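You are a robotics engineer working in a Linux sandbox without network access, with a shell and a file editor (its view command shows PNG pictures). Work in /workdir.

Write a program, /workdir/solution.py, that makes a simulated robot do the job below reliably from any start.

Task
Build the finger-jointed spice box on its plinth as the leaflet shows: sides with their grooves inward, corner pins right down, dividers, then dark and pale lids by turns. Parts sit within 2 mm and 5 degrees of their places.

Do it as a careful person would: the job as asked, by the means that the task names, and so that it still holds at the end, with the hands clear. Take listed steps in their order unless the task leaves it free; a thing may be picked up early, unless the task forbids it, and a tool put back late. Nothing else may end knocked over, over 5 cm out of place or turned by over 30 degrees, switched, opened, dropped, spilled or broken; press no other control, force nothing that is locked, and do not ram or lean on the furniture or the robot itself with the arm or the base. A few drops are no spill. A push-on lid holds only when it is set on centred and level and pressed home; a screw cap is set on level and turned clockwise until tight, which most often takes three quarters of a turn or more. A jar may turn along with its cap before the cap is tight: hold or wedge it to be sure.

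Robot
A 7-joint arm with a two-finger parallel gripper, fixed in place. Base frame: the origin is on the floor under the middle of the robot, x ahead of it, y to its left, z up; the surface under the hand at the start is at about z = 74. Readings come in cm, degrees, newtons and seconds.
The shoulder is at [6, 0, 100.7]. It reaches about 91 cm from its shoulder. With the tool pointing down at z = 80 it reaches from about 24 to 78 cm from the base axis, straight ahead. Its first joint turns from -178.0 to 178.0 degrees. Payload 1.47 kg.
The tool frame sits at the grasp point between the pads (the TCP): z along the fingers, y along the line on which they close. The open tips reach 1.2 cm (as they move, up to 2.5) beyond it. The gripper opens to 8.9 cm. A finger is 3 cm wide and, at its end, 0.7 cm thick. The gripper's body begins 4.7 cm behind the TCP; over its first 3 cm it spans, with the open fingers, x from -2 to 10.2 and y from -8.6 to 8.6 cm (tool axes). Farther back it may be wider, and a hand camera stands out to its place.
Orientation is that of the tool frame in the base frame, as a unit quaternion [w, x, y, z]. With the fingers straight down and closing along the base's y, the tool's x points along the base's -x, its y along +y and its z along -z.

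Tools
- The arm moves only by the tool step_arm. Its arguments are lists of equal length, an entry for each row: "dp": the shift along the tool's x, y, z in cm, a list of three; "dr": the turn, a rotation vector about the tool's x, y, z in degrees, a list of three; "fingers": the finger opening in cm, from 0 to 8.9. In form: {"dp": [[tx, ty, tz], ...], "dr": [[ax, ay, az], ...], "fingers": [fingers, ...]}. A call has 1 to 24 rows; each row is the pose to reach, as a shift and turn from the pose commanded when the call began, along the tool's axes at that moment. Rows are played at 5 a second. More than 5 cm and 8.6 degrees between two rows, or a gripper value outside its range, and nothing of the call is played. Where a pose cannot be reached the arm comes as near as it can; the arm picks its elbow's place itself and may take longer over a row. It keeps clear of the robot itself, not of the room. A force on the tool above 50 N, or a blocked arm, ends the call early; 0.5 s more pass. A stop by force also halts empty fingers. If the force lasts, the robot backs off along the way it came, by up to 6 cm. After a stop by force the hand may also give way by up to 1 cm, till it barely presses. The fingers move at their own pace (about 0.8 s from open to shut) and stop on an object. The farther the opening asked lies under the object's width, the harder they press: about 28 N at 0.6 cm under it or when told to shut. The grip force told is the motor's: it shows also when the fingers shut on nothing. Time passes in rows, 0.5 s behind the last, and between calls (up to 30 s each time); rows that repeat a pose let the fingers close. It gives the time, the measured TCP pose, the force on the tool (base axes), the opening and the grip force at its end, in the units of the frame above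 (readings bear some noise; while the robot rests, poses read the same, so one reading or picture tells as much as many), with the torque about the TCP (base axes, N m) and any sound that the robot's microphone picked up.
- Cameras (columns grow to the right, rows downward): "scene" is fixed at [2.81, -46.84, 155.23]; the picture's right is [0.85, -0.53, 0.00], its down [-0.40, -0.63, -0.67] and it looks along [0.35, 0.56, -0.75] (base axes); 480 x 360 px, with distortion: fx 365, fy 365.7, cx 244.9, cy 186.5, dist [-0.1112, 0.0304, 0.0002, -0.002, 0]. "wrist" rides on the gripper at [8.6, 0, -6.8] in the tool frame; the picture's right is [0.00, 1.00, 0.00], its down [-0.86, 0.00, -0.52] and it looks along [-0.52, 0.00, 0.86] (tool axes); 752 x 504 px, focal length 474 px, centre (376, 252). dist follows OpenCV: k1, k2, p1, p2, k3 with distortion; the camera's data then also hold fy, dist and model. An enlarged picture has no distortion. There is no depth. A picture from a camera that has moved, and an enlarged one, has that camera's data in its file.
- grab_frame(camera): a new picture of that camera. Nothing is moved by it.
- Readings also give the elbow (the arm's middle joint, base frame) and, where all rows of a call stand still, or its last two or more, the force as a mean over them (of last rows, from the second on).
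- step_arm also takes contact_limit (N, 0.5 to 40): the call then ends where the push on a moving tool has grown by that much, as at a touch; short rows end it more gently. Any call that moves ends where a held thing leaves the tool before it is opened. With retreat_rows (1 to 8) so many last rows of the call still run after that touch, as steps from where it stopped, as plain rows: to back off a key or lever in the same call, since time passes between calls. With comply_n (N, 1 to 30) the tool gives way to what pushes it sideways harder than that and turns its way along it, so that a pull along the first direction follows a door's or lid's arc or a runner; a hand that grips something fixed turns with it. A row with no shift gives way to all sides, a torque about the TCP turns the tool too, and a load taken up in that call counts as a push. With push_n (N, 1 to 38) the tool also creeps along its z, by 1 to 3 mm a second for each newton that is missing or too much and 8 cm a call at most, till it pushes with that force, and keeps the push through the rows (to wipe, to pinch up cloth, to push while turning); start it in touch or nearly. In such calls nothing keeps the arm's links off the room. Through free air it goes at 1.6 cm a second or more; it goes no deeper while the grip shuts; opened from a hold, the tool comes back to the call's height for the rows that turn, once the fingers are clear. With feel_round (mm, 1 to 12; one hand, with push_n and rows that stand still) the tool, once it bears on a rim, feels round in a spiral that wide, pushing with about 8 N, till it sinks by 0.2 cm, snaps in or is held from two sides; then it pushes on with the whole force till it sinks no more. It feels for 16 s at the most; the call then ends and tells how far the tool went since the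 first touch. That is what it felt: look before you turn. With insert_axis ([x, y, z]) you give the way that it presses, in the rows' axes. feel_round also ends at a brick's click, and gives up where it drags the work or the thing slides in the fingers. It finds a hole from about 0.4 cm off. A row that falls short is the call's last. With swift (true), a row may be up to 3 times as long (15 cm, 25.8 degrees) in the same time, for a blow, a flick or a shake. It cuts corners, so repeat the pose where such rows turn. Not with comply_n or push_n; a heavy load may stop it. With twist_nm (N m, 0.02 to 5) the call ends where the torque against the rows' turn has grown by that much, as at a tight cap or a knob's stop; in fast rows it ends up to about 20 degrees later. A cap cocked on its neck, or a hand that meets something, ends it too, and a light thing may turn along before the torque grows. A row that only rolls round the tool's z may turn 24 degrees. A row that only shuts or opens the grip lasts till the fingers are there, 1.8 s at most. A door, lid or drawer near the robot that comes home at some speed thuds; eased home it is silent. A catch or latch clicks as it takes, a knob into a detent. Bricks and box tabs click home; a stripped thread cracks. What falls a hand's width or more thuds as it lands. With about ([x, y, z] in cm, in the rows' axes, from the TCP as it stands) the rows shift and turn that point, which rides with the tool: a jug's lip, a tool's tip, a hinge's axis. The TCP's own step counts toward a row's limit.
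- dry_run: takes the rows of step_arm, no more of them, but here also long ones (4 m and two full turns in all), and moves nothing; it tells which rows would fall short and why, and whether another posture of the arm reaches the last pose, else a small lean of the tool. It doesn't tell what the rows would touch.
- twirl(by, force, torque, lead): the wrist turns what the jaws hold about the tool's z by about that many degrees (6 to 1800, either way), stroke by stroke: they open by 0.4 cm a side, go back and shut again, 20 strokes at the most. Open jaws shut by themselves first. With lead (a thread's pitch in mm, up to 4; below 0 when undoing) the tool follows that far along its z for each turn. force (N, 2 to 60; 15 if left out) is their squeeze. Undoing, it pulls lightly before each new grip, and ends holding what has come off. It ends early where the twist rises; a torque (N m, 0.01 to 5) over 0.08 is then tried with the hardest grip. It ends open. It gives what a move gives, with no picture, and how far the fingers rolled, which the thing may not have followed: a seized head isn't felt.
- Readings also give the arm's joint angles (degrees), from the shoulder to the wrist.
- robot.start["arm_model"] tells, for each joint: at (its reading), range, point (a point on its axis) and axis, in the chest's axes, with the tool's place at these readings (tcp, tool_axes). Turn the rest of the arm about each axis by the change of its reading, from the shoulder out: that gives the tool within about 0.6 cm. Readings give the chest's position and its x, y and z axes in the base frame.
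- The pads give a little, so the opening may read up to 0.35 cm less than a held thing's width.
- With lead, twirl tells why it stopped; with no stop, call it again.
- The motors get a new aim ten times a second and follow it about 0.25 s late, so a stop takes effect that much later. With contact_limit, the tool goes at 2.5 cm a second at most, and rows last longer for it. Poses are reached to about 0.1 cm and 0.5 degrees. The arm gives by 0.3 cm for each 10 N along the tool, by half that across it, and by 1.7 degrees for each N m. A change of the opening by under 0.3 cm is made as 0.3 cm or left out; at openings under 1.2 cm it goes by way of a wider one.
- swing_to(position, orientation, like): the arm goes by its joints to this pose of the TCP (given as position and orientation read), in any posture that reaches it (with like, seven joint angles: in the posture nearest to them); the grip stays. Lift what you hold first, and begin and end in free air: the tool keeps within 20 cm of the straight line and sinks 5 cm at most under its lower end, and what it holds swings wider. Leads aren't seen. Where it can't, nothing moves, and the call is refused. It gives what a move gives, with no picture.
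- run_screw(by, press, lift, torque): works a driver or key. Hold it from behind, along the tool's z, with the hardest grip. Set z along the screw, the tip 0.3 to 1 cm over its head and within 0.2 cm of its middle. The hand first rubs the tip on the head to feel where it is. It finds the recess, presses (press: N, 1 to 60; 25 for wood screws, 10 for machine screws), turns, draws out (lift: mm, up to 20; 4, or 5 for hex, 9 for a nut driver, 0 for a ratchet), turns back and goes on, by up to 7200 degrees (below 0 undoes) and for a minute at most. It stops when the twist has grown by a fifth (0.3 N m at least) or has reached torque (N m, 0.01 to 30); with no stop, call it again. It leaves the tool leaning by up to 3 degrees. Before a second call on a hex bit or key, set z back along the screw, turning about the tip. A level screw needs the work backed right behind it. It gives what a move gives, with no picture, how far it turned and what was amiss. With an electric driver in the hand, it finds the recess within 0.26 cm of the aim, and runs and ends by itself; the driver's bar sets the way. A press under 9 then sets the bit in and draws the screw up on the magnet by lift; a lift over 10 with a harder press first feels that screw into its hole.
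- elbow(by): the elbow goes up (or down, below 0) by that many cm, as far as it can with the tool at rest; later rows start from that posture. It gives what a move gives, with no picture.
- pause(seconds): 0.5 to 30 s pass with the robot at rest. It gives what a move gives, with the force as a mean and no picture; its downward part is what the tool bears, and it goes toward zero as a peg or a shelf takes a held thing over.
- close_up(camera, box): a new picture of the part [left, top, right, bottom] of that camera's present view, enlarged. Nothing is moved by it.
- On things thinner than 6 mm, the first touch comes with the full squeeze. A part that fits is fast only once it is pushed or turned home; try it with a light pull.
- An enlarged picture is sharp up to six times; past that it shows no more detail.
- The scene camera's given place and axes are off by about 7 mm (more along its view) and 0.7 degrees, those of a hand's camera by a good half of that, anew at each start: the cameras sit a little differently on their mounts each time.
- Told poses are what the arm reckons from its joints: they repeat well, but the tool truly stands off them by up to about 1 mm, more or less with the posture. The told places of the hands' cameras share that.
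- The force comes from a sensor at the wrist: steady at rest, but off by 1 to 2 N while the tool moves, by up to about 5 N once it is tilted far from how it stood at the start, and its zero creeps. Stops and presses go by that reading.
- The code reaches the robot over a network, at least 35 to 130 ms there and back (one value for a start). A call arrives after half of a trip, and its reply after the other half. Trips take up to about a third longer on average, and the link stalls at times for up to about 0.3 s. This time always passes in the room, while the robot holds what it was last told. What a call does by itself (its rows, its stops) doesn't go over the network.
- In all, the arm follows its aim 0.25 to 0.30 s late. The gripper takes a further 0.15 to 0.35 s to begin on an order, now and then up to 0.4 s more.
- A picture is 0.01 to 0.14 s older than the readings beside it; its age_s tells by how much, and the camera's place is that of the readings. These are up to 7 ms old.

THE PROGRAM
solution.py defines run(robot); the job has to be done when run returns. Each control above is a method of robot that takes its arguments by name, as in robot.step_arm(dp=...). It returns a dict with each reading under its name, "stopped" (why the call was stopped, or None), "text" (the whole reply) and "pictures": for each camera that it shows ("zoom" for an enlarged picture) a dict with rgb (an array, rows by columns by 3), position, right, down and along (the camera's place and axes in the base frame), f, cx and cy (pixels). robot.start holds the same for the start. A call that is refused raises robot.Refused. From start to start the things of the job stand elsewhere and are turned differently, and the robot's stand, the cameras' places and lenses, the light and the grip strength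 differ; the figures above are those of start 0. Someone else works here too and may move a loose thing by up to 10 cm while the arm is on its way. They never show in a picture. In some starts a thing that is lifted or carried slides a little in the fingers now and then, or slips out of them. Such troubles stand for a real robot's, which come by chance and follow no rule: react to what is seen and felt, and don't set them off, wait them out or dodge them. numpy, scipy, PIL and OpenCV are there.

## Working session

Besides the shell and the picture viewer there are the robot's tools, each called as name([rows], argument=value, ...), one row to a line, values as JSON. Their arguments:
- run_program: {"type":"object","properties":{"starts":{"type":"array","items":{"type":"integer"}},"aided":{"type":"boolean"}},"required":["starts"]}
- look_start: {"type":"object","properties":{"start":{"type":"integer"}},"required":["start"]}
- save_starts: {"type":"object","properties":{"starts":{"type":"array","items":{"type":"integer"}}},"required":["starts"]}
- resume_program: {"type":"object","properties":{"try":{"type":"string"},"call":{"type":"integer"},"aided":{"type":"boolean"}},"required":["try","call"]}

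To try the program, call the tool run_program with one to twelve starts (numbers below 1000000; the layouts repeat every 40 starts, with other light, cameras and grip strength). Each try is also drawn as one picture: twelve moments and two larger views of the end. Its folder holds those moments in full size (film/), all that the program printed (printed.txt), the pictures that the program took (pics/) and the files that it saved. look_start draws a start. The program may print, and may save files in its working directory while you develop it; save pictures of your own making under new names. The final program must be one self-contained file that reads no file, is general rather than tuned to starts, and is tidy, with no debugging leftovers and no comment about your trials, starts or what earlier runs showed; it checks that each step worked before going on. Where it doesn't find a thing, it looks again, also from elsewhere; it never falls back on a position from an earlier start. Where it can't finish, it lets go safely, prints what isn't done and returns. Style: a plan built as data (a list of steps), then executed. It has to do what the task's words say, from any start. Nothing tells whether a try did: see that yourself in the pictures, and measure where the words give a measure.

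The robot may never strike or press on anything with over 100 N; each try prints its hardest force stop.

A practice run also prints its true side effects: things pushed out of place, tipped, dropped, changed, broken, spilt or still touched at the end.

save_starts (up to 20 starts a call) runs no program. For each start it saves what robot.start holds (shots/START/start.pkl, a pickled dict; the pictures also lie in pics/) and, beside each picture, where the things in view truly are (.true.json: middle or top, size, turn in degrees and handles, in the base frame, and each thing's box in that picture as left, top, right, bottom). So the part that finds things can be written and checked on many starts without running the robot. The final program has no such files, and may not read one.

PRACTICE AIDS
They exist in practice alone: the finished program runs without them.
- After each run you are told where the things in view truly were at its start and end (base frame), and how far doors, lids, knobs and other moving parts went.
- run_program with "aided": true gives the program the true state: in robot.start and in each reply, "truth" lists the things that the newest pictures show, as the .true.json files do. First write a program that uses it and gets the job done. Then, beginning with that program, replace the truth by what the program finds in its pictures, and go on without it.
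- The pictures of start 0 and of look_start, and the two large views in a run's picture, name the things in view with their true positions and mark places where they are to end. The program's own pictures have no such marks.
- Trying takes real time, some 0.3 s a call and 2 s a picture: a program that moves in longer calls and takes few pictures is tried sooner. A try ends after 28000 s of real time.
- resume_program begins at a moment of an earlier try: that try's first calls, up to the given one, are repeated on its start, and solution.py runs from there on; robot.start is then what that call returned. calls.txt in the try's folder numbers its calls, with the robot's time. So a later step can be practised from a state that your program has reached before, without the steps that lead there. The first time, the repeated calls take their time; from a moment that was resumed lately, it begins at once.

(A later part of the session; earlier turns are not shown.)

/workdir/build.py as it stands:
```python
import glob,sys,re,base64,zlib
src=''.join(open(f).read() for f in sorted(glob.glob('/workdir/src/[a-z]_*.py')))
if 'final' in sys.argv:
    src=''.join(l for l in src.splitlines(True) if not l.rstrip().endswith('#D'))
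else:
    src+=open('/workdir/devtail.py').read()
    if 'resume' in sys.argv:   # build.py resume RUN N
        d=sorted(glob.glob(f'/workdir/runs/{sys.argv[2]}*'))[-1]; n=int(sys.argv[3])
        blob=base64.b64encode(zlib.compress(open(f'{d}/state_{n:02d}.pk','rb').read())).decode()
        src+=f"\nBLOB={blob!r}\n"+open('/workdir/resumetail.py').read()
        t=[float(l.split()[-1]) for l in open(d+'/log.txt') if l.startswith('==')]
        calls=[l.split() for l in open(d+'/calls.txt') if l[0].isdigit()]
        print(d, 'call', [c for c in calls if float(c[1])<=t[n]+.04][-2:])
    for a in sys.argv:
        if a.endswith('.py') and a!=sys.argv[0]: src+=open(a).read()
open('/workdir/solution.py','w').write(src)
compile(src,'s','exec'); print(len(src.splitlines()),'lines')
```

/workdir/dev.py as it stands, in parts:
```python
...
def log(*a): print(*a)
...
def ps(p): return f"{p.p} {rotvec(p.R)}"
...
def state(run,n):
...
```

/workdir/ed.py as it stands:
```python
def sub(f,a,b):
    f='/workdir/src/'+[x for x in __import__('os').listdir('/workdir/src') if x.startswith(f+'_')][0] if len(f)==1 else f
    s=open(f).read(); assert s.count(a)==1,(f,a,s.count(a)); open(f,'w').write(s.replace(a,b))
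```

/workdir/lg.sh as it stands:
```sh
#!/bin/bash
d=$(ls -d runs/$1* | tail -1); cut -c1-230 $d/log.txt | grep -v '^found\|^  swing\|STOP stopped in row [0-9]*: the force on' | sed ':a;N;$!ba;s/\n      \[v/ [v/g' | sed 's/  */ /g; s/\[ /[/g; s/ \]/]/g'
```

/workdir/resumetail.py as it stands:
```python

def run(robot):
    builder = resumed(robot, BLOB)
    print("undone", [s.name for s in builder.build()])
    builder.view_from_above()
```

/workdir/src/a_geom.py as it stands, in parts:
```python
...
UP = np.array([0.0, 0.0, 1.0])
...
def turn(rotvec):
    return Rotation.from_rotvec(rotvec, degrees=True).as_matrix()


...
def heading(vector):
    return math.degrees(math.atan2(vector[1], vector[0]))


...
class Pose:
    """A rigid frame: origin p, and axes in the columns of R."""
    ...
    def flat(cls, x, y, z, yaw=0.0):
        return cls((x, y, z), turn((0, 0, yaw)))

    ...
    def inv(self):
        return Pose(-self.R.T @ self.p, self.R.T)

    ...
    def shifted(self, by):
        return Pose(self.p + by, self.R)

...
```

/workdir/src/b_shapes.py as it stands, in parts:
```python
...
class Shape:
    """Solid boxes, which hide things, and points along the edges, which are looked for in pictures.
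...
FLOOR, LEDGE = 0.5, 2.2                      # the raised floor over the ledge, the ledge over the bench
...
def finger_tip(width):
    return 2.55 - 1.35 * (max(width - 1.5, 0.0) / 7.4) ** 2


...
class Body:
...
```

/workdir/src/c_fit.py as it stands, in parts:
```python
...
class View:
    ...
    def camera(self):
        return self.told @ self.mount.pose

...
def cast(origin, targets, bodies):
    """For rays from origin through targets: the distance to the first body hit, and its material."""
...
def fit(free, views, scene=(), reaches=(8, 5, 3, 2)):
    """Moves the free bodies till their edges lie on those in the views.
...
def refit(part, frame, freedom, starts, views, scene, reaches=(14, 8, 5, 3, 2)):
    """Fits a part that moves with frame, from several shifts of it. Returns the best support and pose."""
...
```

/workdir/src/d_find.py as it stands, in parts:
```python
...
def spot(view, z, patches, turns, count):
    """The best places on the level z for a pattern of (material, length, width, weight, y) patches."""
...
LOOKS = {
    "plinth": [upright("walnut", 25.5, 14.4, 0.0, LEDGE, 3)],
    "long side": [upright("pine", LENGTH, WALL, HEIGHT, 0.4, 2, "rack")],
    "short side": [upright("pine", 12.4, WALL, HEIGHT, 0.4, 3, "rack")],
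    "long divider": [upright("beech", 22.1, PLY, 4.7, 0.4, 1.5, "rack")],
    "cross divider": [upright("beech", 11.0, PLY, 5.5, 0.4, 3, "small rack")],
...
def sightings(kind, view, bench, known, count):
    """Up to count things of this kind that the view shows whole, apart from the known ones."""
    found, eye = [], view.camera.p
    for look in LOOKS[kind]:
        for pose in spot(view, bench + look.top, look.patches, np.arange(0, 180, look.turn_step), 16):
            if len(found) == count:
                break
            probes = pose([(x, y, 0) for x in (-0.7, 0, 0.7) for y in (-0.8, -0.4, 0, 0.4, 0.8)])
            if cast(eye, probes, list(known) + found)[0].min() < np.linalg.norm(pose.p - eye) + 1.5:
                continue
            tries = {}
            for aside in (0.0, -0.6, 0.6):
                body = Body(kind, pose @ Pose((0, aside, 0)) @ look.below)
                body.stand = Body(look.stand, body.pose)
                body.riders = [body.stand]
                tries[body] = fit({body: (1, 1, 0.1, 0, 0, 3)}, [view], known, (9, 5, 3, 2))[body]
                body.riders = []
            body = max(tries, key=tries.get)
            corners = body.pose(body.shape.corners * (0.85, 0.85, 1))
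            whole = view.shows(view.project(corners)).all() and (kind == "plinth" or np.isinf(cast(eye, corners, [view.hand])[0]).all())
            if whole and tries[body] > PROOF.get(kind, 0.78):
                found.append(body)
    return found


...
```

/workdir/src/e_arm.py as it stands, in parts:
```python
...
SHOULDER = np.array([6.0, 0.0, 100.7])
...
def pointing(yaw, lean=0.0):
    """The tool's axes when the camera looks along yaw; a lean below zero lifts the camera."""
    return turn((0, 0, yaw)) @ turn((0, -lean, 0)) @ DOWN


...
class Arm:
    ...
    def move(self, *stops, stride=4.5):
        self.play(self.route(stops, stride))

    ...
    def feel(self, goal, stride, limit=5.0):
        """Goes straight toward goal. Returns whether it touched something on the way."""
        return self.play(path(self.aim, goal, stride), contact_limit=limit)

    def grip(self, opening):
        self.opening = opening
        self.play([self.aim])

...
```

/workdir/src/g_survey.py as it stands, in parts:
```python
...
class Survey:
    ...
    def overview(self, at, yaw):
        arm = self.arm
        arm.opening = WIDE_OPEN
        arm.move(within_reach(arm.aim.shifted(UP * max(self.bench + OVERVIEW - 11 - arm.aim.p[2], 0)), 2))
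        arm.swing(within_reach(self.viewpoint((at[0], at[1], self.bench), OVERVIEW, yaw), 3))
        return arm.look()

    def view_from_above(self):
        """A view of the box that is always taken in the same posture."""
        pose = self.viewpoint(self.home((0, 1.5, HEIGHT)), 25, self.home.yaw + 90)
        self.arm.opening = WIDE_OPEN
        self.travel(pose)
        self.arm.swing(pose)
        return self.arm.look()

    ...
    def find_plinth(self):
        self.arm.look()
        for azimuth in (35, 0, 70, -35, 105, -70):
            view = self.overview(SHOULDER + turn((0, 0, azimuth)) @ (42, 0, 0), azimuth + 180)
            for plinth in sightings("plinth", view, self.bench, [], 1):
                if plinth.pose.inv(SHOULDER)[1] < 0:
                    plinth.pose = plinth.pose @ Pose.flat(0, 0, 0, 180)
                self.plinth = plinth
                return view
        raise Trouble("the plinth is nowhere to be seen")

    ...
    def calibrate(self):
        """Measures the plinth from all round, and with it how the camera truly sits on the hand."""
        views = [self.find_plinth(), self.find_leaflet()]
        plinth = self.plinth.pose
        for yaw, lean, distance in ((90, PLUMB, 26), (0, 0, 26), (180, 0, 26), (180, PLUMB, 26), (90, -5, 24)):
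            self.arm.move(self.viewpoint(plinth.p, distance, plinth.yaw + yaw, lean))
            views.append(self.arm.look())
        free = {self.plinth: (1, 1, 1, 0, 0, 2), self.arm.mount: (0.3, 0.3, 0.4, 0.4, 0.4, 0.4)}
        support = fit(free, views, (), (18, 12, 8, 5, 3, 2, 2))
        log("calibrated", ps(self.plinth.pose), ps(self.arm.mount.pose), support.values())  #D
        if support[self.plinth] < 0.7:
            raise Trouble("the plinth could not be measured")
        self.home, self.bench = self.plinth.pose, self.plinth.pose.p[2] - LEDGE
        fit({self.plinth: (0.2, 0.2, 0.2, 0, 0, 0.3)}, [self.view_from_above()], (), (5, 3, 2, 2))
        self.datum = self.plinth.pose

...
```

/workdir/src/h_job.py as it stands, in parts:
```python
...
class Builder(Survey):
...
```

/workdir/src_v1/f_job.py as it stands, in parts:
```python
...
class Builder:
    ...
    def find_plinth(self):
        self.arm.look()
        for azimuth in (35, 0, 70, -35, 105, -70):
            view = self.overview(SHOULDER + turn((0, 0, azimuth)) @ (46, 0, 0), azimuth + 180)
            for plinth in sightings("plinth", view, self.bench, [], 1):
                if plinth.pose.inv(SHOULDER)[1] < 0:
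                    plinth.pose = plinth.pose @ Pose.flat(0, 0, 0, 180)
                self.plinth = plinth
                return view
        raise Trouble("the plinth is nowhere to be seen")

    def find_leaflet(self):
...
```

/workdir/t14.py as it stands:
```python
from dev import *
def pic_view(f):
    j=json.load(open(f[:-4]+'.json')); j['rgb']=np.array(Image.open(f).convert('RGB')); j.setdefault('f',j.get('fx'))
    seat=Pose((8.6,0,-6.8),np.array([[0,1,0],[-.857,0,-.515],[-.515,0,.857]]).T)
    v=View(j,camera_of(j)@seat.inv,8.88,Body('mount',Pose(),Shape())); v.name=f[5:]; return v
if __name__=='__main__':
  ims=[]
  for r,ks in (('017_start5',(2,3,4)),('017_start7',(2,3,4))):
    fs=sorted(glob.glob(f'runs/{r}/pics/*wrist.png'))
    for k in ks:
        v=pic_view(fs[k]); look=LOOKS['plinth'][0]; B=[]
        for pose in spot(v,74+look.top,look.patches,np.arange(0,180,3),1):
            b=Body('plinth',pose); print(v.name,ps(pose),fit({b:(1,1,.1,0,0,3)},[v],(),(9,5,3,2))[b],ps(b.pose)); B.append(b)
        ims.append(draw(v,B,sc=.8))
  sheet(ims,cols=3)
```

View /workdir/pics/a.png

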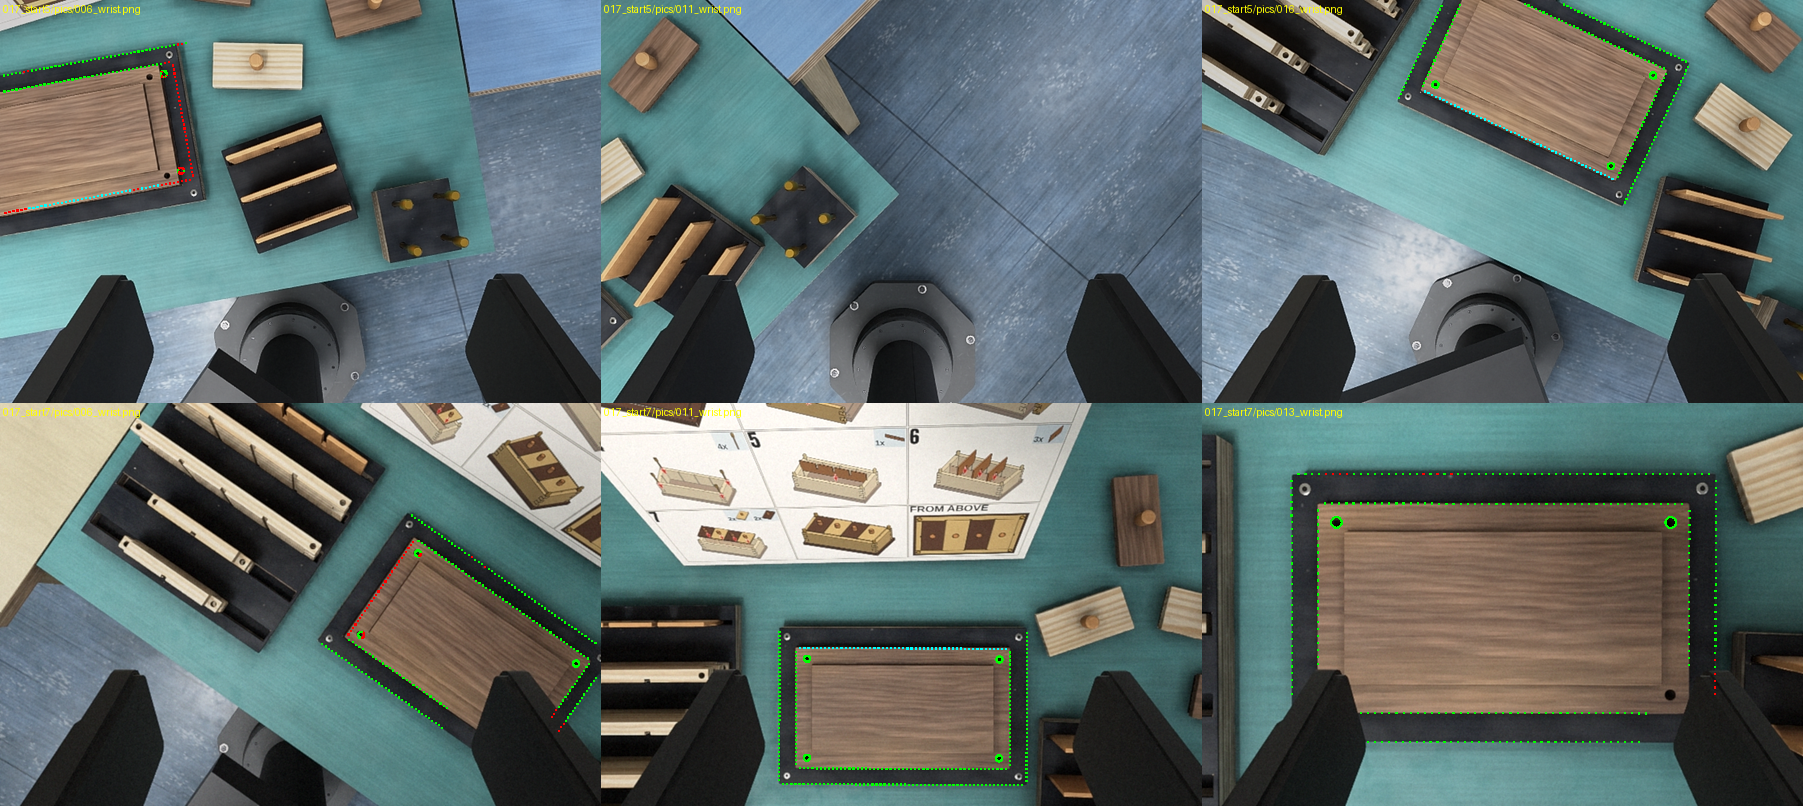

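```bash
cd /workdir && python3 - <<'E'
from ed import sub
sub('g','''            view = self.overview(SHOULDER + turn((0, 0, azimuth)) @ (42, 0, 0), azimuth + 180)
            for plinth in sightings("plinth", view, self.bench, [], 1):
                if plinth.pose.inv(SHOULDER)[1] < 0:
                    plinth.pose = plinth.pose @ Pose.flat(0, 0, 0, 180)
                self.plinth = plinth
                return view
''','''            view = self.overview(SHOULDER + turn((0, 0, azimuth)) @ (46, 0, 0), azimuth + 180)
            for hint in spot(view, self.bench + LEDGE, LOOKS["plinth"][0].patches, np.arange(0, 180, 6), 1):
                view = self.overview(hint.p, heading(SHOULDER - hint.p))
                for plinth in sightings("plinth", view, self.bench, [], 1):
                    plinth.pose = plinth.pose @ Pose.flat(0, 0, 0, 180 * (plinth.pose.inv(SHOULDER)[1] < 0))
                    self.plinth = plinth
                    return view
''')
sub('g','''        free = {self.plinth: (1, 1, 1, 0, 0, 2), self.arm.mount: (0.3, 0.3, 0.4, 0.4, 0.4, 0.4)}
        support = fit(free, views, (), (18, 12, 8, 5, 3, 2, 2))
        log("calibrated", ps(self.plinth.pose), ps(self.arm.mount.pose), support.values())  #D
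        if support[self.plinth] < 0.7:
''','''        support = fit_mount(self.arm.mount, self.plinth, views)
        log("calibrated", ps(self.plinth.pose), ps(self.arm.mount.pose), support)  #D
        if support < 0.8:
''')
sub('d','''                tries[body] = fit({body: (1, 1, 0.1, 0, 0, 3)}''','''                tries[body] = fit({body: (1, 1, 0.1 if known else 1, 0, 0, 3)}''')
s=open('src/c_fit.py').read()+'''

def fit_mount(mount, target, views):
    """Fits the camera's mount and a level target together, starting from what each view tells by itself."""
    freedom, starts = (1, 1, 1, 0, 0, 2), list(itertools.product((-1, 0, 1), (-1, 0, 1), (0,)))
    places = [refit(target, target.pose, freedom, starts, [view], [])[1].p for view in views]
    rows = np.vstack([np.hstack([np.eye(3), -view.camera.R]) for view in views] + [0.2 * np.eye(6)[3:]])
    place, shift = np.linalg.lstsq(rows, np.concatenate(places + [np.zeros(3)]), rcond=None)[0].reshape(2, 3)
    target.pose, mount.pose = Pose(place, target.pose.R), mount.pose @ Pose(shift)
    return fit({target: freedom, mount: (0.3, 0.3, 0.4, 0.4, 0.4, 0.4)}, views, (), (12, 8, 5, 3, 2, 2))[target]
'''
open('src/c_fit.py','w').write(s)
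sub('d','''(kind == "plinth" or np.isinf(cast(eye, corners, [view.hand])[0]).all())''','''(not known or np.isinf(cast(eye, corners, [view.hand])[0]).all())''')
E
cat > t15.py <<'E'
from t14 import *
import time
rng=np.random.default_rng(0)
for r in ('017_start7','017_start1','017_start6','016_start5','016_start4','015_start2','015_start3'):
    fs=sorted(glob.glob(f'runs/{r}/pics/*wrist.png'))
    V=[pic_view(f) for f in fs[2:14]]
    k=[i for i,v in enumerate(V) if v.told.p[2]<106][0]; V=V[k-2:k+5]
    for trial in range(2):
        m=Body('mount',Pose(rng.normal(size=3)*.5*trial,turn(rng.normal(size=3)*.4*trial)),Shape())
        for v in V: v.mount=m
        P=sightings('plinth',V[1],74,[],1); t=time.time()
        if not P: print(r,'none'); continue
        p=P[0]; p0=p.pose; s=fit_mount(m,p,V); print(r,round(s,2),p0.p,ps(p.pose),ps(m.pose),round(time.time()-t,1))
E
export OMP_NUM_THREADS=1 OPENBLAS_NUM_THREADS=1; python3 t15.py
```

```text
017_start7 0.98 [47.029  4.507 77.028] [46.758  5.249 76.19 ] [-0.     0.    89.982] [-0.434  0.5    0.846] [ 0.235 -0.365 -0.069] 3.7
017_start7 0.98 [46.126  4.08  77.502] [46.758  5.249 76.189] [-0.     0.    89.984] [-0.433  0.498  0.846] [ 0.233 -0.367 -0.071] 3.9
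017_start1 0.99 [47.15  19.839 76.67 ] [46.816 20.317 76.124] [ 0.    0.   89.97] [-0.252  0.256  0.63 ] [-0.133 -0.346 -0.25 ] 3.5
017_start1 0.99 [47.08  19.891 76.584] [46.816 20.317 76.125] [ 0.    -0.    89.968] [-0.252  0.258  0.629] [-0.131 -0.347 -0.248] 3.2
017_start6 0.98 [41.876  9.964 75.803] [41.772 10.256 76.179] [-0.     0.    90.015] [-0.198  0.029 -0.323] [-0.096 -0.006  0.422] 3.1
017_start6 0.98 [42.16  10.424 75.824] [41.772 10.256 76.179] [-0.     0.    90.014] [-0.199  0.03  -0.324] [-0.095 -0.004  0.424] 3.4
016_start5 0.98 [29.787 50.963 77.063] [29.358 50.844 75.984] [ -0.      0.    135.059] [-0.187  0.183  1.127] [-0.236 -0.021  0.109] 3.3
016_start5 0.98 [30.151 49.898 76.96 ] [29.358 50.844 75.983] [ -0.      0.    135.053] [-0.189  0.182  1.128] [-0.236 -0.018  0.114] 3.5
016_start4 0.96 [46.65  20.404 75.878] [46.743 20.295 76.146] [ 0.    0.   89.75] [-0.088  0.124 -0.25 ] [0.222 0.256 0.077] 4.1
016_start4 0.97 [46.686 21.411 75.592] [46.743 20.295 76.148] [ 0.     0.    89.762] [-0.082  0.124 -0.252] [0.222 0.247 0.065] 3.3
015_start2 0.98 [25.959 47.068 75.747] [25.794 47.351 76.109] [ -0.      0.    134.877] [-0.001  0.028 -0.364] [ 0.108 -0.397 -0.142] 3.8
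015_start2 0.51 [25.478 45.547 75.677] [25.85  45.765 76.775] [  0.     -0.    136.004] [ 1.568  1.087 -0.985] [ 0.095 -1.113 -1.246] 3.9
015_start3 0.96 [42.083 15.118 76.516] [41.904 15.358 76.177] [ 0.    -0.    90.041] [-0.138  0.02   0.4  ] [-0.188 -0.118 -0.044] 4.1
015_start3 0.96 [40.864 15.132 76.475] [41.904 15.358 76.177] [ 0.    -0.    90.049] [-0.136  0.018  0.4  ] [-0.191 -0.123 -0.053] 3.9
```

```bash
cd /workdir && ./lg.sh 017_start1 | grep -v "(state" | cut -c1-200
```

```text
calibrated [46.82 20.32 76.13] [0. -0. 90.] [-0.25 0.26 0.63] [-0.1 -0.3 -0.3] dict_values([np.float64(0.9858030080308864)]) [v001] [v002] [v003]
== DROP cross divider 62.1
choice 0.5 True [29.17 -4.81 74.34] [-0. -0. 88.9] grasp [0. 0. 5.65] [0. 180. 0.] 0.5 goal [0. 0. 0.5] [-0. -0. 90.]
 sight 0.97 [-0.11 0.04 -0.] [0.01 0.02 0.16] [v004]
 sight 0.94 [0.02 -0.03 -0.02] [-0.11 0.24 -0.] [v005]
 gripped 0.47 26.9 [-0.1 0.2 0.2] [v006]
DROPPED cross divider [33.57 1.38 91.09] in box frame [-18.94 13.24 14.96]
== try 0 cross divider 86.6
 examine cross divider [30.49 -3.54 73.93] [v007]
 identify [(0.97, 0.22), (0.98, 0.22), (0.98, 0.22), (0.98, 0.22), (0.38, -0.09)]
 level 0.983 0.984 0.329
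 truth [([30.8, -2.3, 78.5], -91.0, 0), ([33.9, -4.9, 77.1], -91.0, 0), ([38.7, -5.0, 77.1], -91.0, 0)]
choice 0.6 True [30.83 -2.29 75.65] [-0. -0. 89.] grasp [0. 0. 5.65] [0. 180. 0.] 0.5 goal [0. 0. 0.5] [-0. -0. 90.]
 sight 0.96 [-0.02 -0.01 -0.] [-0.23 0.07 0.] [v008]
 sight 0.93 [-0. -0.01 -0.01] [-0.02 0.06 0.18] [v009]
 gripped 0.47 26.6 [-0.2 0.3 0.2] [v010]
 put down 0 1.235 [-0.6 0.1 0.7] 0.47
 put down 0.1 -0.095 [-0.2 0. 0.4] 0.47
== try 1 cross divider 155.8
 examine cross divider [29.25 -5.41 73.93] [v011]
 identify [(0.99, 0.18), (0.98, 0.18), (0.55, 0.16), (0.99, 0.18), (0.99, 0.18)]
 level 0.986 0.986 0.134
 truth [([29.1, -4.9, 77.1], -91.0, 0), ([33.9, -4.9, 77.1], -91.0, 0), ([38.7, -5.0, 77.1], -91.0, 0)]
choice 0.5 True [29.13 -4.87 74.23] [0. -0. 88.9] grasp [0. 0. 5.65] [0. 180. 0.] 0.5 goal [0. 0. 0.5] [-0. -0. 90.]
== DROP pin 180.3
choice 0.1 True [34.4 -16.44 74.52] [0. -0. 150.] grasp [0. 0. 9.75] [0. 180. 0.] 1.1 goal [11.45 5.9 -0.9] [0. 0. 120.]
 sight 0.97 [-0.02 0.04 -0.01] [0.1 -0.04 0.01] [v012]
 sight 0.96 [0.02 0.01 -0.01] [0.14 -0.08 0.01] [v013]
 gripped 1.08 28.0 [-0.1 0.2 0.3] [v014]
 SOUND : thud
DROPPED pin [36.69 -9.56 95.15] in box frame [-29.88 10.11 19.02]
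== try 0 pin 213.1
 examine pin [35.36 -8.28 73.93] [v015]
 identify [(0.94, 0.6), (0.94, 0.6), (0.94, 0.59), (0.93, 0.59), (0.24, -0.01)]
 level 0.944 0.866 3.529
 truth [([35.3, -9.4, 76.2], -3.0, 87), ([39.2, -16.6, 78.8], -91.0, 0), ([34.3, -21.3, 78.8], -91.0, 0), ([39.1, -21.4, 78.8], -91.0, 0), ([52.5, -5.7, 75.6], -93.0, 0), ([70.7, -17.0, 75.6], -118.0,
choice 28.0 False [35.1 -13.55 75.83] [-68.8 -66.1 -74.4] grasp [2.49 0. 8.9] [-0. -120. -0.] 1.1 goal [34.37 -16.48 74.5] [-0.4 -0.2 -180.]
 sight 0.96 [-0.02 -0.03 -0.04] [0.01 0.15 0.] [v016]
 sight 0.88 [-0. -0.01 0.01] [-0.07 0.2 -0.] [v017]
TROUBLE the fingers met something at the pin
== try 1 pin 266.5
 examine pin [35.39 -8.29 73.93] [v018]
 identify [(0.93, 0.59), (0.93, 0.59), (0.93, 0.59), (0.93, 0.58), (0.93, 0.5)]
 level 0.933 0.821 2.913
 truth [([35.3, -9.4, 76.2], -3.0, 87), ([39.2, -16.6, 78.8], -91.0, 0), ([34.3, -21.3, 78.8], -91.0, 0), ([39.1, -21.4, 78.8], -91.0, 0), ([52.5, -5.7, 75.6], -93.0, 0), ([70.7, -17.0, 75.6], -118.0,
choice 27.1 False [35.09 -13.56 75.91] [-69.1 -66.2 -73.4] grasp [2.49 0. 8.9] [155.9 -0. -90.] 1.1 goal [34.37 -16.48 74.5] [-0.3 -0.1 -150.]
 sight 0.98 [-0.02 -0.02 -0.02] [-0.24 0.08 -0.01] [v019]
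 sight 0.96 [-0.06 0.01 -0.01] [0.03 0.27 0.] [v020]
TROUBLE the fingers met something at the pin
== try 2 pin 313.1
 examine pin [35.4 -8.09 73.93] [v021]
 identify [(0.95, 0.59), (0.95, 0.58), (0.95, 0.58), (0.95, 0.59), (0.96, 0.5)]
 level 0.953 0.844 2.827
 truth [([35.3, -9.4, 76.2], -3.0, 87), ([39.2, -16.6, 78.8], -91.0, 0), ([34.3, -21.3, 78.8], -91.0, 0), ([39.1, -21.4, 78.8], -91.0, 0), ([52.5, -5.7, 75.6], -93.0, 0), ([70.7, -17.0, 75.6], -118.0,
choice 30.6 False [35.1 -13.56 75.92] [-69.3 -65.9 -73.] grasp [2.49 0. 8.9] [-0. -120. -0.] 1.1 goal [34.37 -16.48 74.5] [-0.4 -0.2 -180.]
 sight 0.93 [-0.01 -0.04 -0.01] [0. 0.1 0.] [v022]
 sight 0.91 [-0.03 -0.02 -0.02] [-0.24 0.15 -0.01] [v023]
TROUBLE the fingers met something at the pin
== try 3 pin 368.4
 examine pin [35.34 -8.21 73.93] [v024]
 identify [(0.96, 0.59), (0.96, 0.58), (0.96, 0.59), (0.96, 0.58), (0.95, 0.5)]
 level 0.965 0.832 3.643
 truth [([35.3, -9.4, 76.2], -3.0, 87), ([39.2, -16.6, 78.8], -91.0, 0), ([34.3, -21.3, 78.8], -91.0, 0), ([39.1, -21.4, 78.8], -91.0, 0), ([52.5, -5.7, 75.6], -93.0, 0), ([70.7, -17.0, 75.6], -118.0,
choice 30.2 False [35.06 -13.56 75.86] [-68.8 -65.4 -73.7] grasp [2.49 0. 8.9] [155.9 -0. -90.] 1.1 goal [34.37 -16.48 74.5] [-0.3 -0.1 -150.]
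 sight 1.0 [-0.02 0.01 -0.03] [0.12 0.12 0.01] [v025]
 sight 0.95 [-0.03 -0. -0.02] [-0.02 0.12 -0.] [v026]
TROUBLE the fingers met something at the pin
== try 4 pin 415.5
 examine pin [35.38 -8.09 73.93] [v027]
 identify [(0.94, 0.59), (0.94, 0.59), (0.95, 0.59), (0.94, 0.59), (0.95, 0.5)]
 level 0.948 0.838 3.626
 truth [([35.3, -9.4, 76.2], -3.0, 87), ([39.2, -16.6, 78.8], -91.0, 0), ([34.3, -21.3, 78.8], -91.0, 0), ([39.1, -21.4, 78.8], -91.0, 0), ([52.5, -5.7, 75.6], -93.0, 0), ([70.7, -17.0, 75.6], -118.0,
choice 34.6 False [35.09 -13.55 75.88] [-69.7 -64.3 -72.3] grasp [2.49 0. 8.9] [-0. -120. -0.] 1.1 goal [34.37 -16.48 74.5] [-0.4 -0.2 -180.]
 sight 0.95 [-0.03 -0.03 0.02] [0.15 0.17 0.01] [v028]
 sight 0.94 [-0. -0. -0.02] [-0.02 -0.03 -0.] [v029]
TROUBLE the fingers met something at the pin
== DROP long divider 466.8
choice 6.8 True [53.72 50.42 74.31] [0. 0. -95.6] grasp [0.25 0. 5.07] [-0. -170. -0.] 0.5 goal [0. 0. 0.5] [-0. 0. 180.]
 sight 1.0 [-0.05 -0.02 -0.01] [-0.05 0.18 0.01] [v030]
 sight 1.0 [-0.01 -0.01 0.] [-0.07 0.05 -0.] [v031]
 gripped 0.47 26.0 [-0.1 0.1 0.2] [v032]
 SOUND : thud
DROPPED long divider [52.47 44.71 90.55] in box frame [24.4 -5.64 14.42]
== try 0 long divider 487.9
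 examine long divider [53.33 48.85 73.93] [v033]
 identify [(0.95, 0.36), (0.95, 0.36), (0.95, 0.36), (0.95, 0.36), (0.4, 0.2)]
 level 0.951 0.949 0.066
 truth [([53.0, 47.9, 78.1], -96.0, 0)]
choice 0.5 True [53.08 47.97 75.63] [0. 0. -95.6] grasp [0. 0. 4.85] [0. 180. 0.] 0.5 goal [0. 0. 0.5] [-0. 0. 180.]
 sight 1.0 [-0.02 -0.03 0.] [-0.09 0.05 -0.06] [v034]
 sight 0.95 [-0.01 -0.02 0.01] [-0.27 0.05 0.04] [v035]
 gripped 0.47 26.1 [0.1 0.4 0.4] [v036]
 put down 0 0.005 [0. 0.3 0.] 0.47
== try 1 long divider 563.5
 examine long divider [53.28 48.46 73.93] [v037]
 identify [(0.97, 0.32), (0.97, 0.32), (0.97, 0.32), (0.97, 0.32), (0.97, 0.32)]
 level 0.973 0.966 0.397
 truth [([53.0, 48.0, 78.1], -96.0, 0)]
choice 3.6 True [53.09 47.99 75.66] [0. -0. -95.8] grasp [0.53 0. 5.21] [-0. -160. -0.] 0.5 goal [0. 0. 0.5] [-0. 0. 180.]
== DROP short side 597.7
choice 4.1 True [31.27 52.62 74.36] [-0. -0. 84.4] grasp [0. 0. 6.15] [180. -0. 0.] 1.4 goal [11.45 0. 0.] [-0. -0. 90.]
 sight 0.93 [-0.01 0.07 -0.02] [0.04 -0.05 0.08] [v038]
 sight 0.95 [-0. -0. -0.04] [0.09 0.02 -0.06] [v039]
 gripped 1.4 28.6 [-0.1 0.1 0.2] [v040]
 SOUND : thud
DROPPED short side [32.5 50.02 91.58] in box frame [29.7 14.33 15.45]
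== try 0 short side 634.4
 examine short side [30.94 52.28 73.93] [v041]
 identify [(0.48, 0.22), (0.49, 0.22), (0.52, 0.24), (0.97, 0.34), (0.18, -0.05)]
 level 0.972 0.97 0.148
 truth [([31.1, 52.0, 77.4], 84.0, 0), ([36.9, 52.0, 77.4], 84.0, 0)]
choice 4.1 True [31.12 52.01 74.25] [-0. 0. 84.4] grasp [0. 0. 6.15] [180. -0. 0.] 1.4 goal [11.45 0. 0.] [-0. -0. 90.]
 sight 0.94 [0.01 0.05 0.03] [0.06 -0.02 0.06] [v042]
 sight 0.93 [-0. -0.02 0.01] [0.01 0.08 -0.09] [v043]
 gripped 1.4 28.0 [0. 0.2 0.3] [v044]
 put down 0 -0.015 [0. 0.4 0.4] 1.4
== try 1 short side 697.8
 examine short side [31.26 52.73 73.93] [v045]
 identify [(0.43, 0.3), (0.96, 0.33), (0.45, 0.23), (0.47, 0.3), (0.96, 0.33)]
 level 0.961 0.96 0.149
 truth [([31.2, 52.6, 77.4], 84.0, 0), ([36.9, 52.0, 77.4], 84.0, 0)]
choice 7.5 True [31.22 52.67 74.26] [0. 0. 84.4] grasp [-0.53 0. 6.51] [177.3 -0. 31.3] 1.4 goal [11.45 0. 0.] [-0. -0. 90.]
== DROP dark lid 721.9
choice 0.1 True [49.08 -26.02 73.84] [0. 0. -42.1] grasp [0. 0. 4.15] [173.9 46.6 0.] 1.6 goal [8.25 0. 5.4] [0. -0. -90.]
 sight 0.68 [-0.07 0. -0.05] [0.18 -0.08 0.23] [v046]
 sight 0.82 [0.02 -0. -0.02] [-0.12 0.41 -0.2] [v047]
 gripped 1.55 28.0 [-0.2 0.2 0.1] [v048]
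 SOUND : thud
DROPPED dark lid [48.67 -17.84 89.55] in box frame [-38.16 -1.87 13.42]
== try 0 dark lid 763.4
 examine dark lid [49.1 -22.28 73.93] [v049]
 identify [(0.87, 0.63), (0.87, 0.63), (0.87, 0.63), (0.87, 0.63), (0.08, -0.13)]
 level 0.874 0.872 0.155
 truth [([68.6, 1.0, 75.6], -105.0, 0), ([49.0, -22.2, 75.6], 133.0, 0)]
choice 100.0 True [49.03 -22.17 75.79] [-165.3 71.2 0.] grasp [0. 0. 4.15] [46.6 -173.9 -0.] 1.6 goal [8.25 0. 5.4] [-0. -0. 90.]
TROUBLE the dark lid cannot be taken as it lies
```

```bash
cd /workdir && cat > tiptest.py <<'E'

def run(robot):
    b = Builder(robot); b.calibrate(); arm = b.arm
    for lean, widths in ((0, (0, 1.1, 2.3, 3.5, 4.7, 5.5, 6.0, 7.2, 8.9)), (-15, (1.1,)), (-30, (1.1, 5.5)), (-45, (0.5, 1.1, 5.5)), (-60, (1.1, 5.5)), (15, (1.1,)), (30, (1.1, 5.5)), (45, (1.1, 5.5))):
        axes = pointing(b.home.yaw + 90, lean)
        for w in widths:
            tip = finger_tip(w); drop = 1.5 * abs(math.sin(math.radians(lean)))
            tool = Pose(b.home((0, 0, FLOOR + drop)) - tip * axes[:, 2], axes)
            try:
                arm.opening = w
                arm.move(arm.aim.shifted(2 * UP), tool.shifted(2.5 * UP), tool.shifted(1.0 * UP)); arm.grip(w)
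                t = arm.feel(tool.shifted(-1.0 * UP), 0.08, 2.0)
                log("lean", lean, "width", w, arm.width, t, "aim", arm.aim.p[2] - tool.p[2], "tool", arm.tool.p[2] - tool.p[2], arm.force, arm.state["joint angles"])
            except Trouble as e:
                log(lean, w, e)
    b.view_from_above()
E
python3 build.py tiptest.py
```

```text
1625 lines
```

run_program(starts=[7,5], aided=true)

```text
start 7: the program ran to its end; ended at 190 s after 99 calls; force stops 0; side effects: none; picture: runs/018_start7/film.png
truly, at the start (base frame, cm): long finger-jointed side middle [45.6, 38.4, 77.4], turned 90.0 degrees; short finger-jointed side middle [34.2, 38.3, 77.4], turned 90.0 degrees; long finger-jointed side middle [51.3, 38.4, 77.4], turned 90.0 degrees; short finger-jointed side middle [39.9, 38.3, 77.4], turned 90.0 degrees; long divider middle [56.8, 38.5, 76.7], turned -90.0 degrees; cross divider middle [33.5, -17.7, 77.1], turned -92.0 degrees; cross divider middle [38.3, -17.9, 77.1], turned -92.0 degrees; cross divider middle [43.0, -18.0, 77.1], turned -92.0 degrees; brass corner pin middle [30.7, -32.4, 78.8], turned -95.0 degrees; brass corner pin middle [35.5, -32.8, 78.8], turned -95.0 degrees; brass corner pin middle [30.3, -37.1, 78.8], turned -95.0 degrees; brass corner pin middle [35.1, -37.5, 78.8], turned -95.0 degrees; walnut bay lid middle [69.3, -23.3, 75.6], turned 4.0 degrees; pine bay lid middle [57.1, -16.8, 75.6], turned -71.0 degrees; walnut bay lid middle [47.1, -35.4, 75.6], turned -101.0 degrees; pine bay lid middle [57.5, -31.8, 75.6], turned 76.0 degrees
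truly, at the end (base frame, cm): long finger-jointed side middle [45.6, 38.4, 77.4], turned 90.0 degrees; short finger-jointed side middle [34.2, 38.3, 77.4], turned 90.0 degrees; long finger-jointed side middle [51.3, 38.4, 77.4], turned 90.0 degrees; short finger-jointed side middle [39.9, 38.3, 77.4], turned 90.0 degrees; long divider middle [56.8, 38.5, 76.7], turned -90.0 degrees; cross divider middle [33.5, -17.7, 77.1], turned -92.0 degrees; cross divider middle [38.3, -17.9, 77.1], turned -92.0 degrees; cross divider middle [43.0, -18.0, 77.1], turned -92.0 degrees; brass corner pin middle [30.7, -32.4, 78.8], turned -95.0 degrees; brass corner pin middle [35.5, -32.8, 78.8], turned -95.0 degrees; brass corner pin middle [30.3, -37.1, 78.8], turned -95.0 degrees; brass corner pin middle [35.1, -37.5, 78.8], turned -95.0 degrees; walnut bay lid middle [69.3, -23.3, 75.6], turned 4.0 degrees; pine bay lid middle [57.1, -16.8, 75.6], turned -71.0 degrees; walnut bay lid middle [47.1, -35.4, 75.6], turned -101.0 degrees; pine bay lid middle [57.5, -31.8, 75.6], turned 76.0 degrees

start 5: the program ran to its end; ended at 171 s after 95 calls; force stops 0; side effects: none; picture: runs/018_start5/film.png
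truly, at the start (base frame, cm): long finger-jointed side middle [3.8, 70.8, 77.4], turned 128.0 degrees; short finger-jointed side middle [-5.2, 63.8, 77.4], turned 128.0 degrees; long finger-jointed side middle [8.3, 74.3, 77.4], turned 128.0 degrees; short finger-jointed side middle [-0.7, 67.3, 77.4], turned 128.0 degrees; long divider middle [12.7, 77.6, 76.7], turned -52.0 degrees; cross divider middle [38.0, 22.3, 77.1], turned -35.0 degrees; cross divider middle [40.8, 26.2, 77.1], turned -35.0 degrees; cross divider middle [43.5, 30.2, 77.1], turned -35.0 degrees; brass corner pin middle [42.5, 11.5, 78.8], turned -44.0 degrees; brass corner pin middle [46.0, 8.2, 78.8], turned -44.0 degrees; walnut bay lid middle [55.6, 48.6, 75.6], turned -62.0 degrees; pine bay lid middle [50.3, 37.6, 75.6], turned 124.0 degrees; walnut bay lid middle [64.3, 30.4, 75.6], turned -40.0 degrees; pine bay lid middle [73.5, 45.0, 75.6], turned 157.0 degrees; walnut plinth middle [29.4, 50.9, 75.8], turned -45.0 degrees; small slotted board middle [40.8, 26.2, 74.9], turned -35.0 degrees
truly, at the end (base frame, cm): long finger-jointed side middle [3.8, 70.8, 77.4], turned 128.0 degrees; short finger-jointed side middle [-5.2, 63.8, 77.4], turned 128.0 degrees; long finger-jointed side middle [8.3, 74.3, 77.4], turned 128.0 degrees; short finger-jointed side middle [-0.7, 67.3, 77.4], turned 128.0 degrees; long divider middle [12.7, 77.6, 76.7], turned -52.0 degrees; cross divider middle [38.0, 22.3, 77.1], turned -35.0 degrees; cross divider middle [40.8, 26.2, 77.1], turned -35.0 degrees; cross divider middle [43.5, 30.2, 77.1], turned -35.0 degrees; walnut bay lid middle [55.6, 48.6, 75.6], turned -62.0 degrees; pine bay lid middle [50.3, 37.6, 75.6], turned 124.0 degrees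; pine bay lid middle [73.5, 45.0, 75.6], turned 157.0 degrees; walnut plinth middle [29.4, 50.9, 75.8], turned -45.0 degrees; small slotted board middle [40.8, 26.2, 74.9], turned -35.0 degrees; leaflet middle [39.2, 75.8, 87.3], turned -38.0 degrees; slotted board middle [3.6, 70.6, 74.9], turned -52.0 degrees
```

```bash
cd /workdir; grep -h "^lean\|calib\|^-\?[0-9]" runs/018*/log.txt | cut -c1-170
```

```text
calibrated [29.34 50.86 76.02] [ -0.   0. 135.] [-0.24  0.21  1.09] [-0.2  0.   0.2] 0.976
lean 0 width 0 0.0 True aim 0.056 tool 0.068 [ 0.  -0.2  0.5] [75.8, 30.6, -11.5, 106.5, 8.6, 43.7, 14.7]
lean 0 width 1.1 1.08 True aim 0.099 tool 0.108 [0.2 0.1 0.4] [75.4, 30.5, -11.1, 106.5, 8.2, 43.8, 14.8]
lean 0 width 2.3 2.28 True aim 0.155 tool 0.164 [ 0.  -0.2  0.3] [75.0, 30.5, -10.7, 106.4, 7.9, 43.9, 15.1]
lean 0 width 3.5 3.48 True aim 0.155 tool 0.167 [ 0.1 -0.1  0.5] [74.7, 30.5, -10.3, 106.4, 7.5, 43.8, 15.3]
lean 0 width 4.7 4.71 True aim 0.16 tool 0.181 [-0.1 -0.1  0.5] [74.3, 30.6, -9.8, 106.5, 7.2, 43.6, 15.6]
lean 0 width 5.5 5.53 True aim 0.215 tool 0.233 [ 0.  -0.2  0.5] [73.9, 30.8, -9.4, 106.5, 7.0, 43.5, 15.7]
lean 0 width 6.0 6.0 True aim 0.197 tool 0.218 [ 0.  -0.1  0.6] [73.6, 30.9, -9.0, 106.4, 6.7, 43.4, 16.0]
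lean 0 width 7.2 7.2 True aim 0.236 tool 0.239 [0.2 0.2 0.3] [73.2, 31.2, -8.6, 106.4, 6.5, 43.0, 16.1]
lean 0 width 8.9 8.87 True aim 0.183 tool 0.198 [0.3 0.2 0.2] [72.8, 31.8, -8.1, 106.6, 6.3, 42.2, 16.2]
lean -15 width 1.1 1.08 True aim 0.118 tool 0.127 [ 0.1 -0.1  0.4] [79.1, 23.7, -12.5, 122.5, -2.2, 20.6, 25.2]
lean -30 width 1.1 1.08 True aim 0.127 tool 0.13 [0.3 0.  0.2] [98.6, 25.0, -33.4, 133.5, -21.1, -2.2, 47.4]
lean -30 width 5.5 5.47 True aim 0.205 tool 0.212 [ 0.4 -0.1  0.5] [98.0, 25.6, -32.8, 133.1, -20.8, -2.5, 47.1]
lean -45 width 0.5 0.4 True aim 0.126 tool 0.135 [0.4 0.  0.5] [115.9, 36.2, -42.0, 141.2, 11.8, -25.8, 30.0]
lean -45 width 1.1 1.08 True aim 0.15 tool 0.155 [ 0.3 -0.1  0.2] [114.8, 35.6, -40.3, 141.0, 14.4, -25.9, 27.3]
lean -45 width 5.5 5.47 True aim 0.202 tool 0.214 [0.2 0.  0.7] [114.1, 36.1, -39.6, 140.3, 15.0, -25.8, 27.0]
lean -60 width 1.1 1.12 True aim 0.134 tool 0.144 [0.4 0.3 0.6] [108.3, 45.0, -26.9, 140.3, 31.9, -49.9, 19.5]
lean -60 width 5.5 5.47 True aim 0.206 tool 0.212 [ 0.3 -0.1  0.5] [107.4, 45.4, -26.4, 139.5, 31.7, -50.1, 19.2]
lean 15 width 1.1 1.04 True aim 0.117 tool 0.137 [-0.2 -0.2  0.5] [87.9, 46.4, -33.8, 84.5, 28.9, 73.0, 1.8]
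lean 30 width 1.1 1.04 True aim 0.127 tool 0.14 [-0.4 -0.4  0.6] [74.7, 61.9, -27.7, 54.0, 29.0, 99.0, 5.5]
lean 30 width 5.5 5.53 True aim 0.175 tool 0.192 [-0.1 -0.1  0.2] [74.9, 61.2, -27.2, 55.6, 28.5, 98.0, 5.5]
45 1.1 a pose was out of reach
45 5.5 a pose was out of reach
calibrated [46.76  5.25 76.22] [-0.  0. 90.] [-0.45  0.46  0.82] [ 0.2 -0.3 -0.1] 0.971
lean 0 width 0 0.0 True aim -0.022 tool -0.04 [-0.3  0.1 -0.5] [68.8, 15.6, -59.7, 140.1, 24.1, 34.3, -10.4]
lean 0 width 1.1 1.08 True aim 0.002 tool 0.02 [ 0.3 -0.1  0. ] [68.6, 15.2, -59.5, 140.1, 23.5, 34.3, -10.0]
lean 0 width 2.3 2.28 True aim 0.063 tool 0.066 [ 0.  -0.3 -0.3] [68.1, 15.0, -59.1, 140.2, 23.2, 34.2, -9.8]
lean 0 width 3.5 3.48 True aim 0.077 tool 0.089 [-0.2  0.3 -0.1] [67.5, 15.0, -58.6, 140.2, 23.0, 34.1, -9.7]
lean 0 width 4.7 4.67 True aim 0.111 tool 0.123 [-0.2 -0.1  0. ] [67.0, 15.0, -57.9, 140.2, 23.1, 33.9, -9.6]
lean 0 width 5.5 5.48 True aim 0.085 tool 0.115 [-0.4 -0.4  0.3] [66.1, 15.1, -57.1, 140.2, 23.2, 33.7, -9.9]
lean 0 width 6.0 6.0 True aim 0.1 tool 0.109 [ 0.3  0.1 -0.1] [65.6, 15.2, -56.5, 140.2, 23.2, 33.5, -9.8]
lean 0 width 7.2 7.21 True aim 0.119 tool 0.131 [ 0.1 -0.1  0. ] [64.5, 15.5, -55.3, 140.3, 23.8, 33.1, -10.2]
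lean 0 width 8.9 8.88 True aim 0.077 tool 0.08 [-0.1  0.2 -0.4] [62.9, 16.5, -53.4, 140.2, 25.3, 32.4, -11.3]
lean -15 width 1.1 1.08 True aim 0.006 tool 0.009 [0.1 0.3 0. ] [74.7, 4.0, -64.8, 154.9, 5.7, 8.7, 5.0]
lean -30 width 1.1 1.08 True aim 0.022 tool 0.032 [0.5 0.5 0.9] [29.7, 6.5, -27.4, 142.2, -146.9, -2.3, 150.6]
lean -30 width 5.5 5.52 True aim 0.097 tool 0.113 [0.6 0.3 1.3] [24.5, 7.2, -22.2, 141.5, -148.0, -2.3, 151.6]
lean -45 width 0.5 0.44 True aim 0.025 tool 0.016 [0.6 0.7 1.1] [40.8, 0.3, -32.5, 154.3, -163.5, 20.0, 170.6]
lean -45 width 1.1 1.12 True aim 0.038 tool 0.046 [0.6 0.6 1.8] [40.8, 0.3, -32.5, 154.3, -163.7, 19.9, 170.6]
lean -45 width 5.5 5.52 True aim 0.104 tool 0.105 [0.6 0.  1.4] [40.8, 1.4, -32.2, 153.6, -164.1, 20.2, 171.7]
lean -60 width 1.1 1.12 True aim 0.045 tool 0.046 [0.9 0.6 2.2] [-1.6, 1.9, 14.3, 165.1, -164.6, 47.6, 175.3]
lean -60 width 5.5 5.48 True aim 0.105 tool 0.103 [0.7 0.4 1.6] [-1.8, 2.6, 13.9, 164.3, -165.3, 47.2, 175.6]
lean 15 width 1.1 1.08 True aim -0.001 tool 0.009 [-0.3  0.  -0.1] [-58.6, 42.4, 70.5, 122.4, -40.6, 65.7, 36.6]
lean 30 width 1.1 1.08 True aim 0.001 tool 0.012 [-0.2 -0.3 -0.2] [-46.0, 50.5, 62.8, 105.1, -34.3, 84.1, 32.8]
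lean 30 width 5.5 5.45 True aim 0.086 tool 0.093 [-0.5 -0.2 -0.3] [-45.7, 49.8, 62.1, 105.8, -33.8, 83.2, 32.5]
lean 45 width 1.1 1.08 True aim -0.018 tool -0.004 [-0.4 -0.6  0. ] [-33.3, 58.9, 54.4, 86.0, -28.6, 101.6, 29.5]
lean 45 width 5.5 5.52 True aim 0.067 tool 0.075 [-0.2 -0.2  0.1] [-33.3, 58.1, 53.7, 87.1, -28.0, 100.6, 29.2]
```

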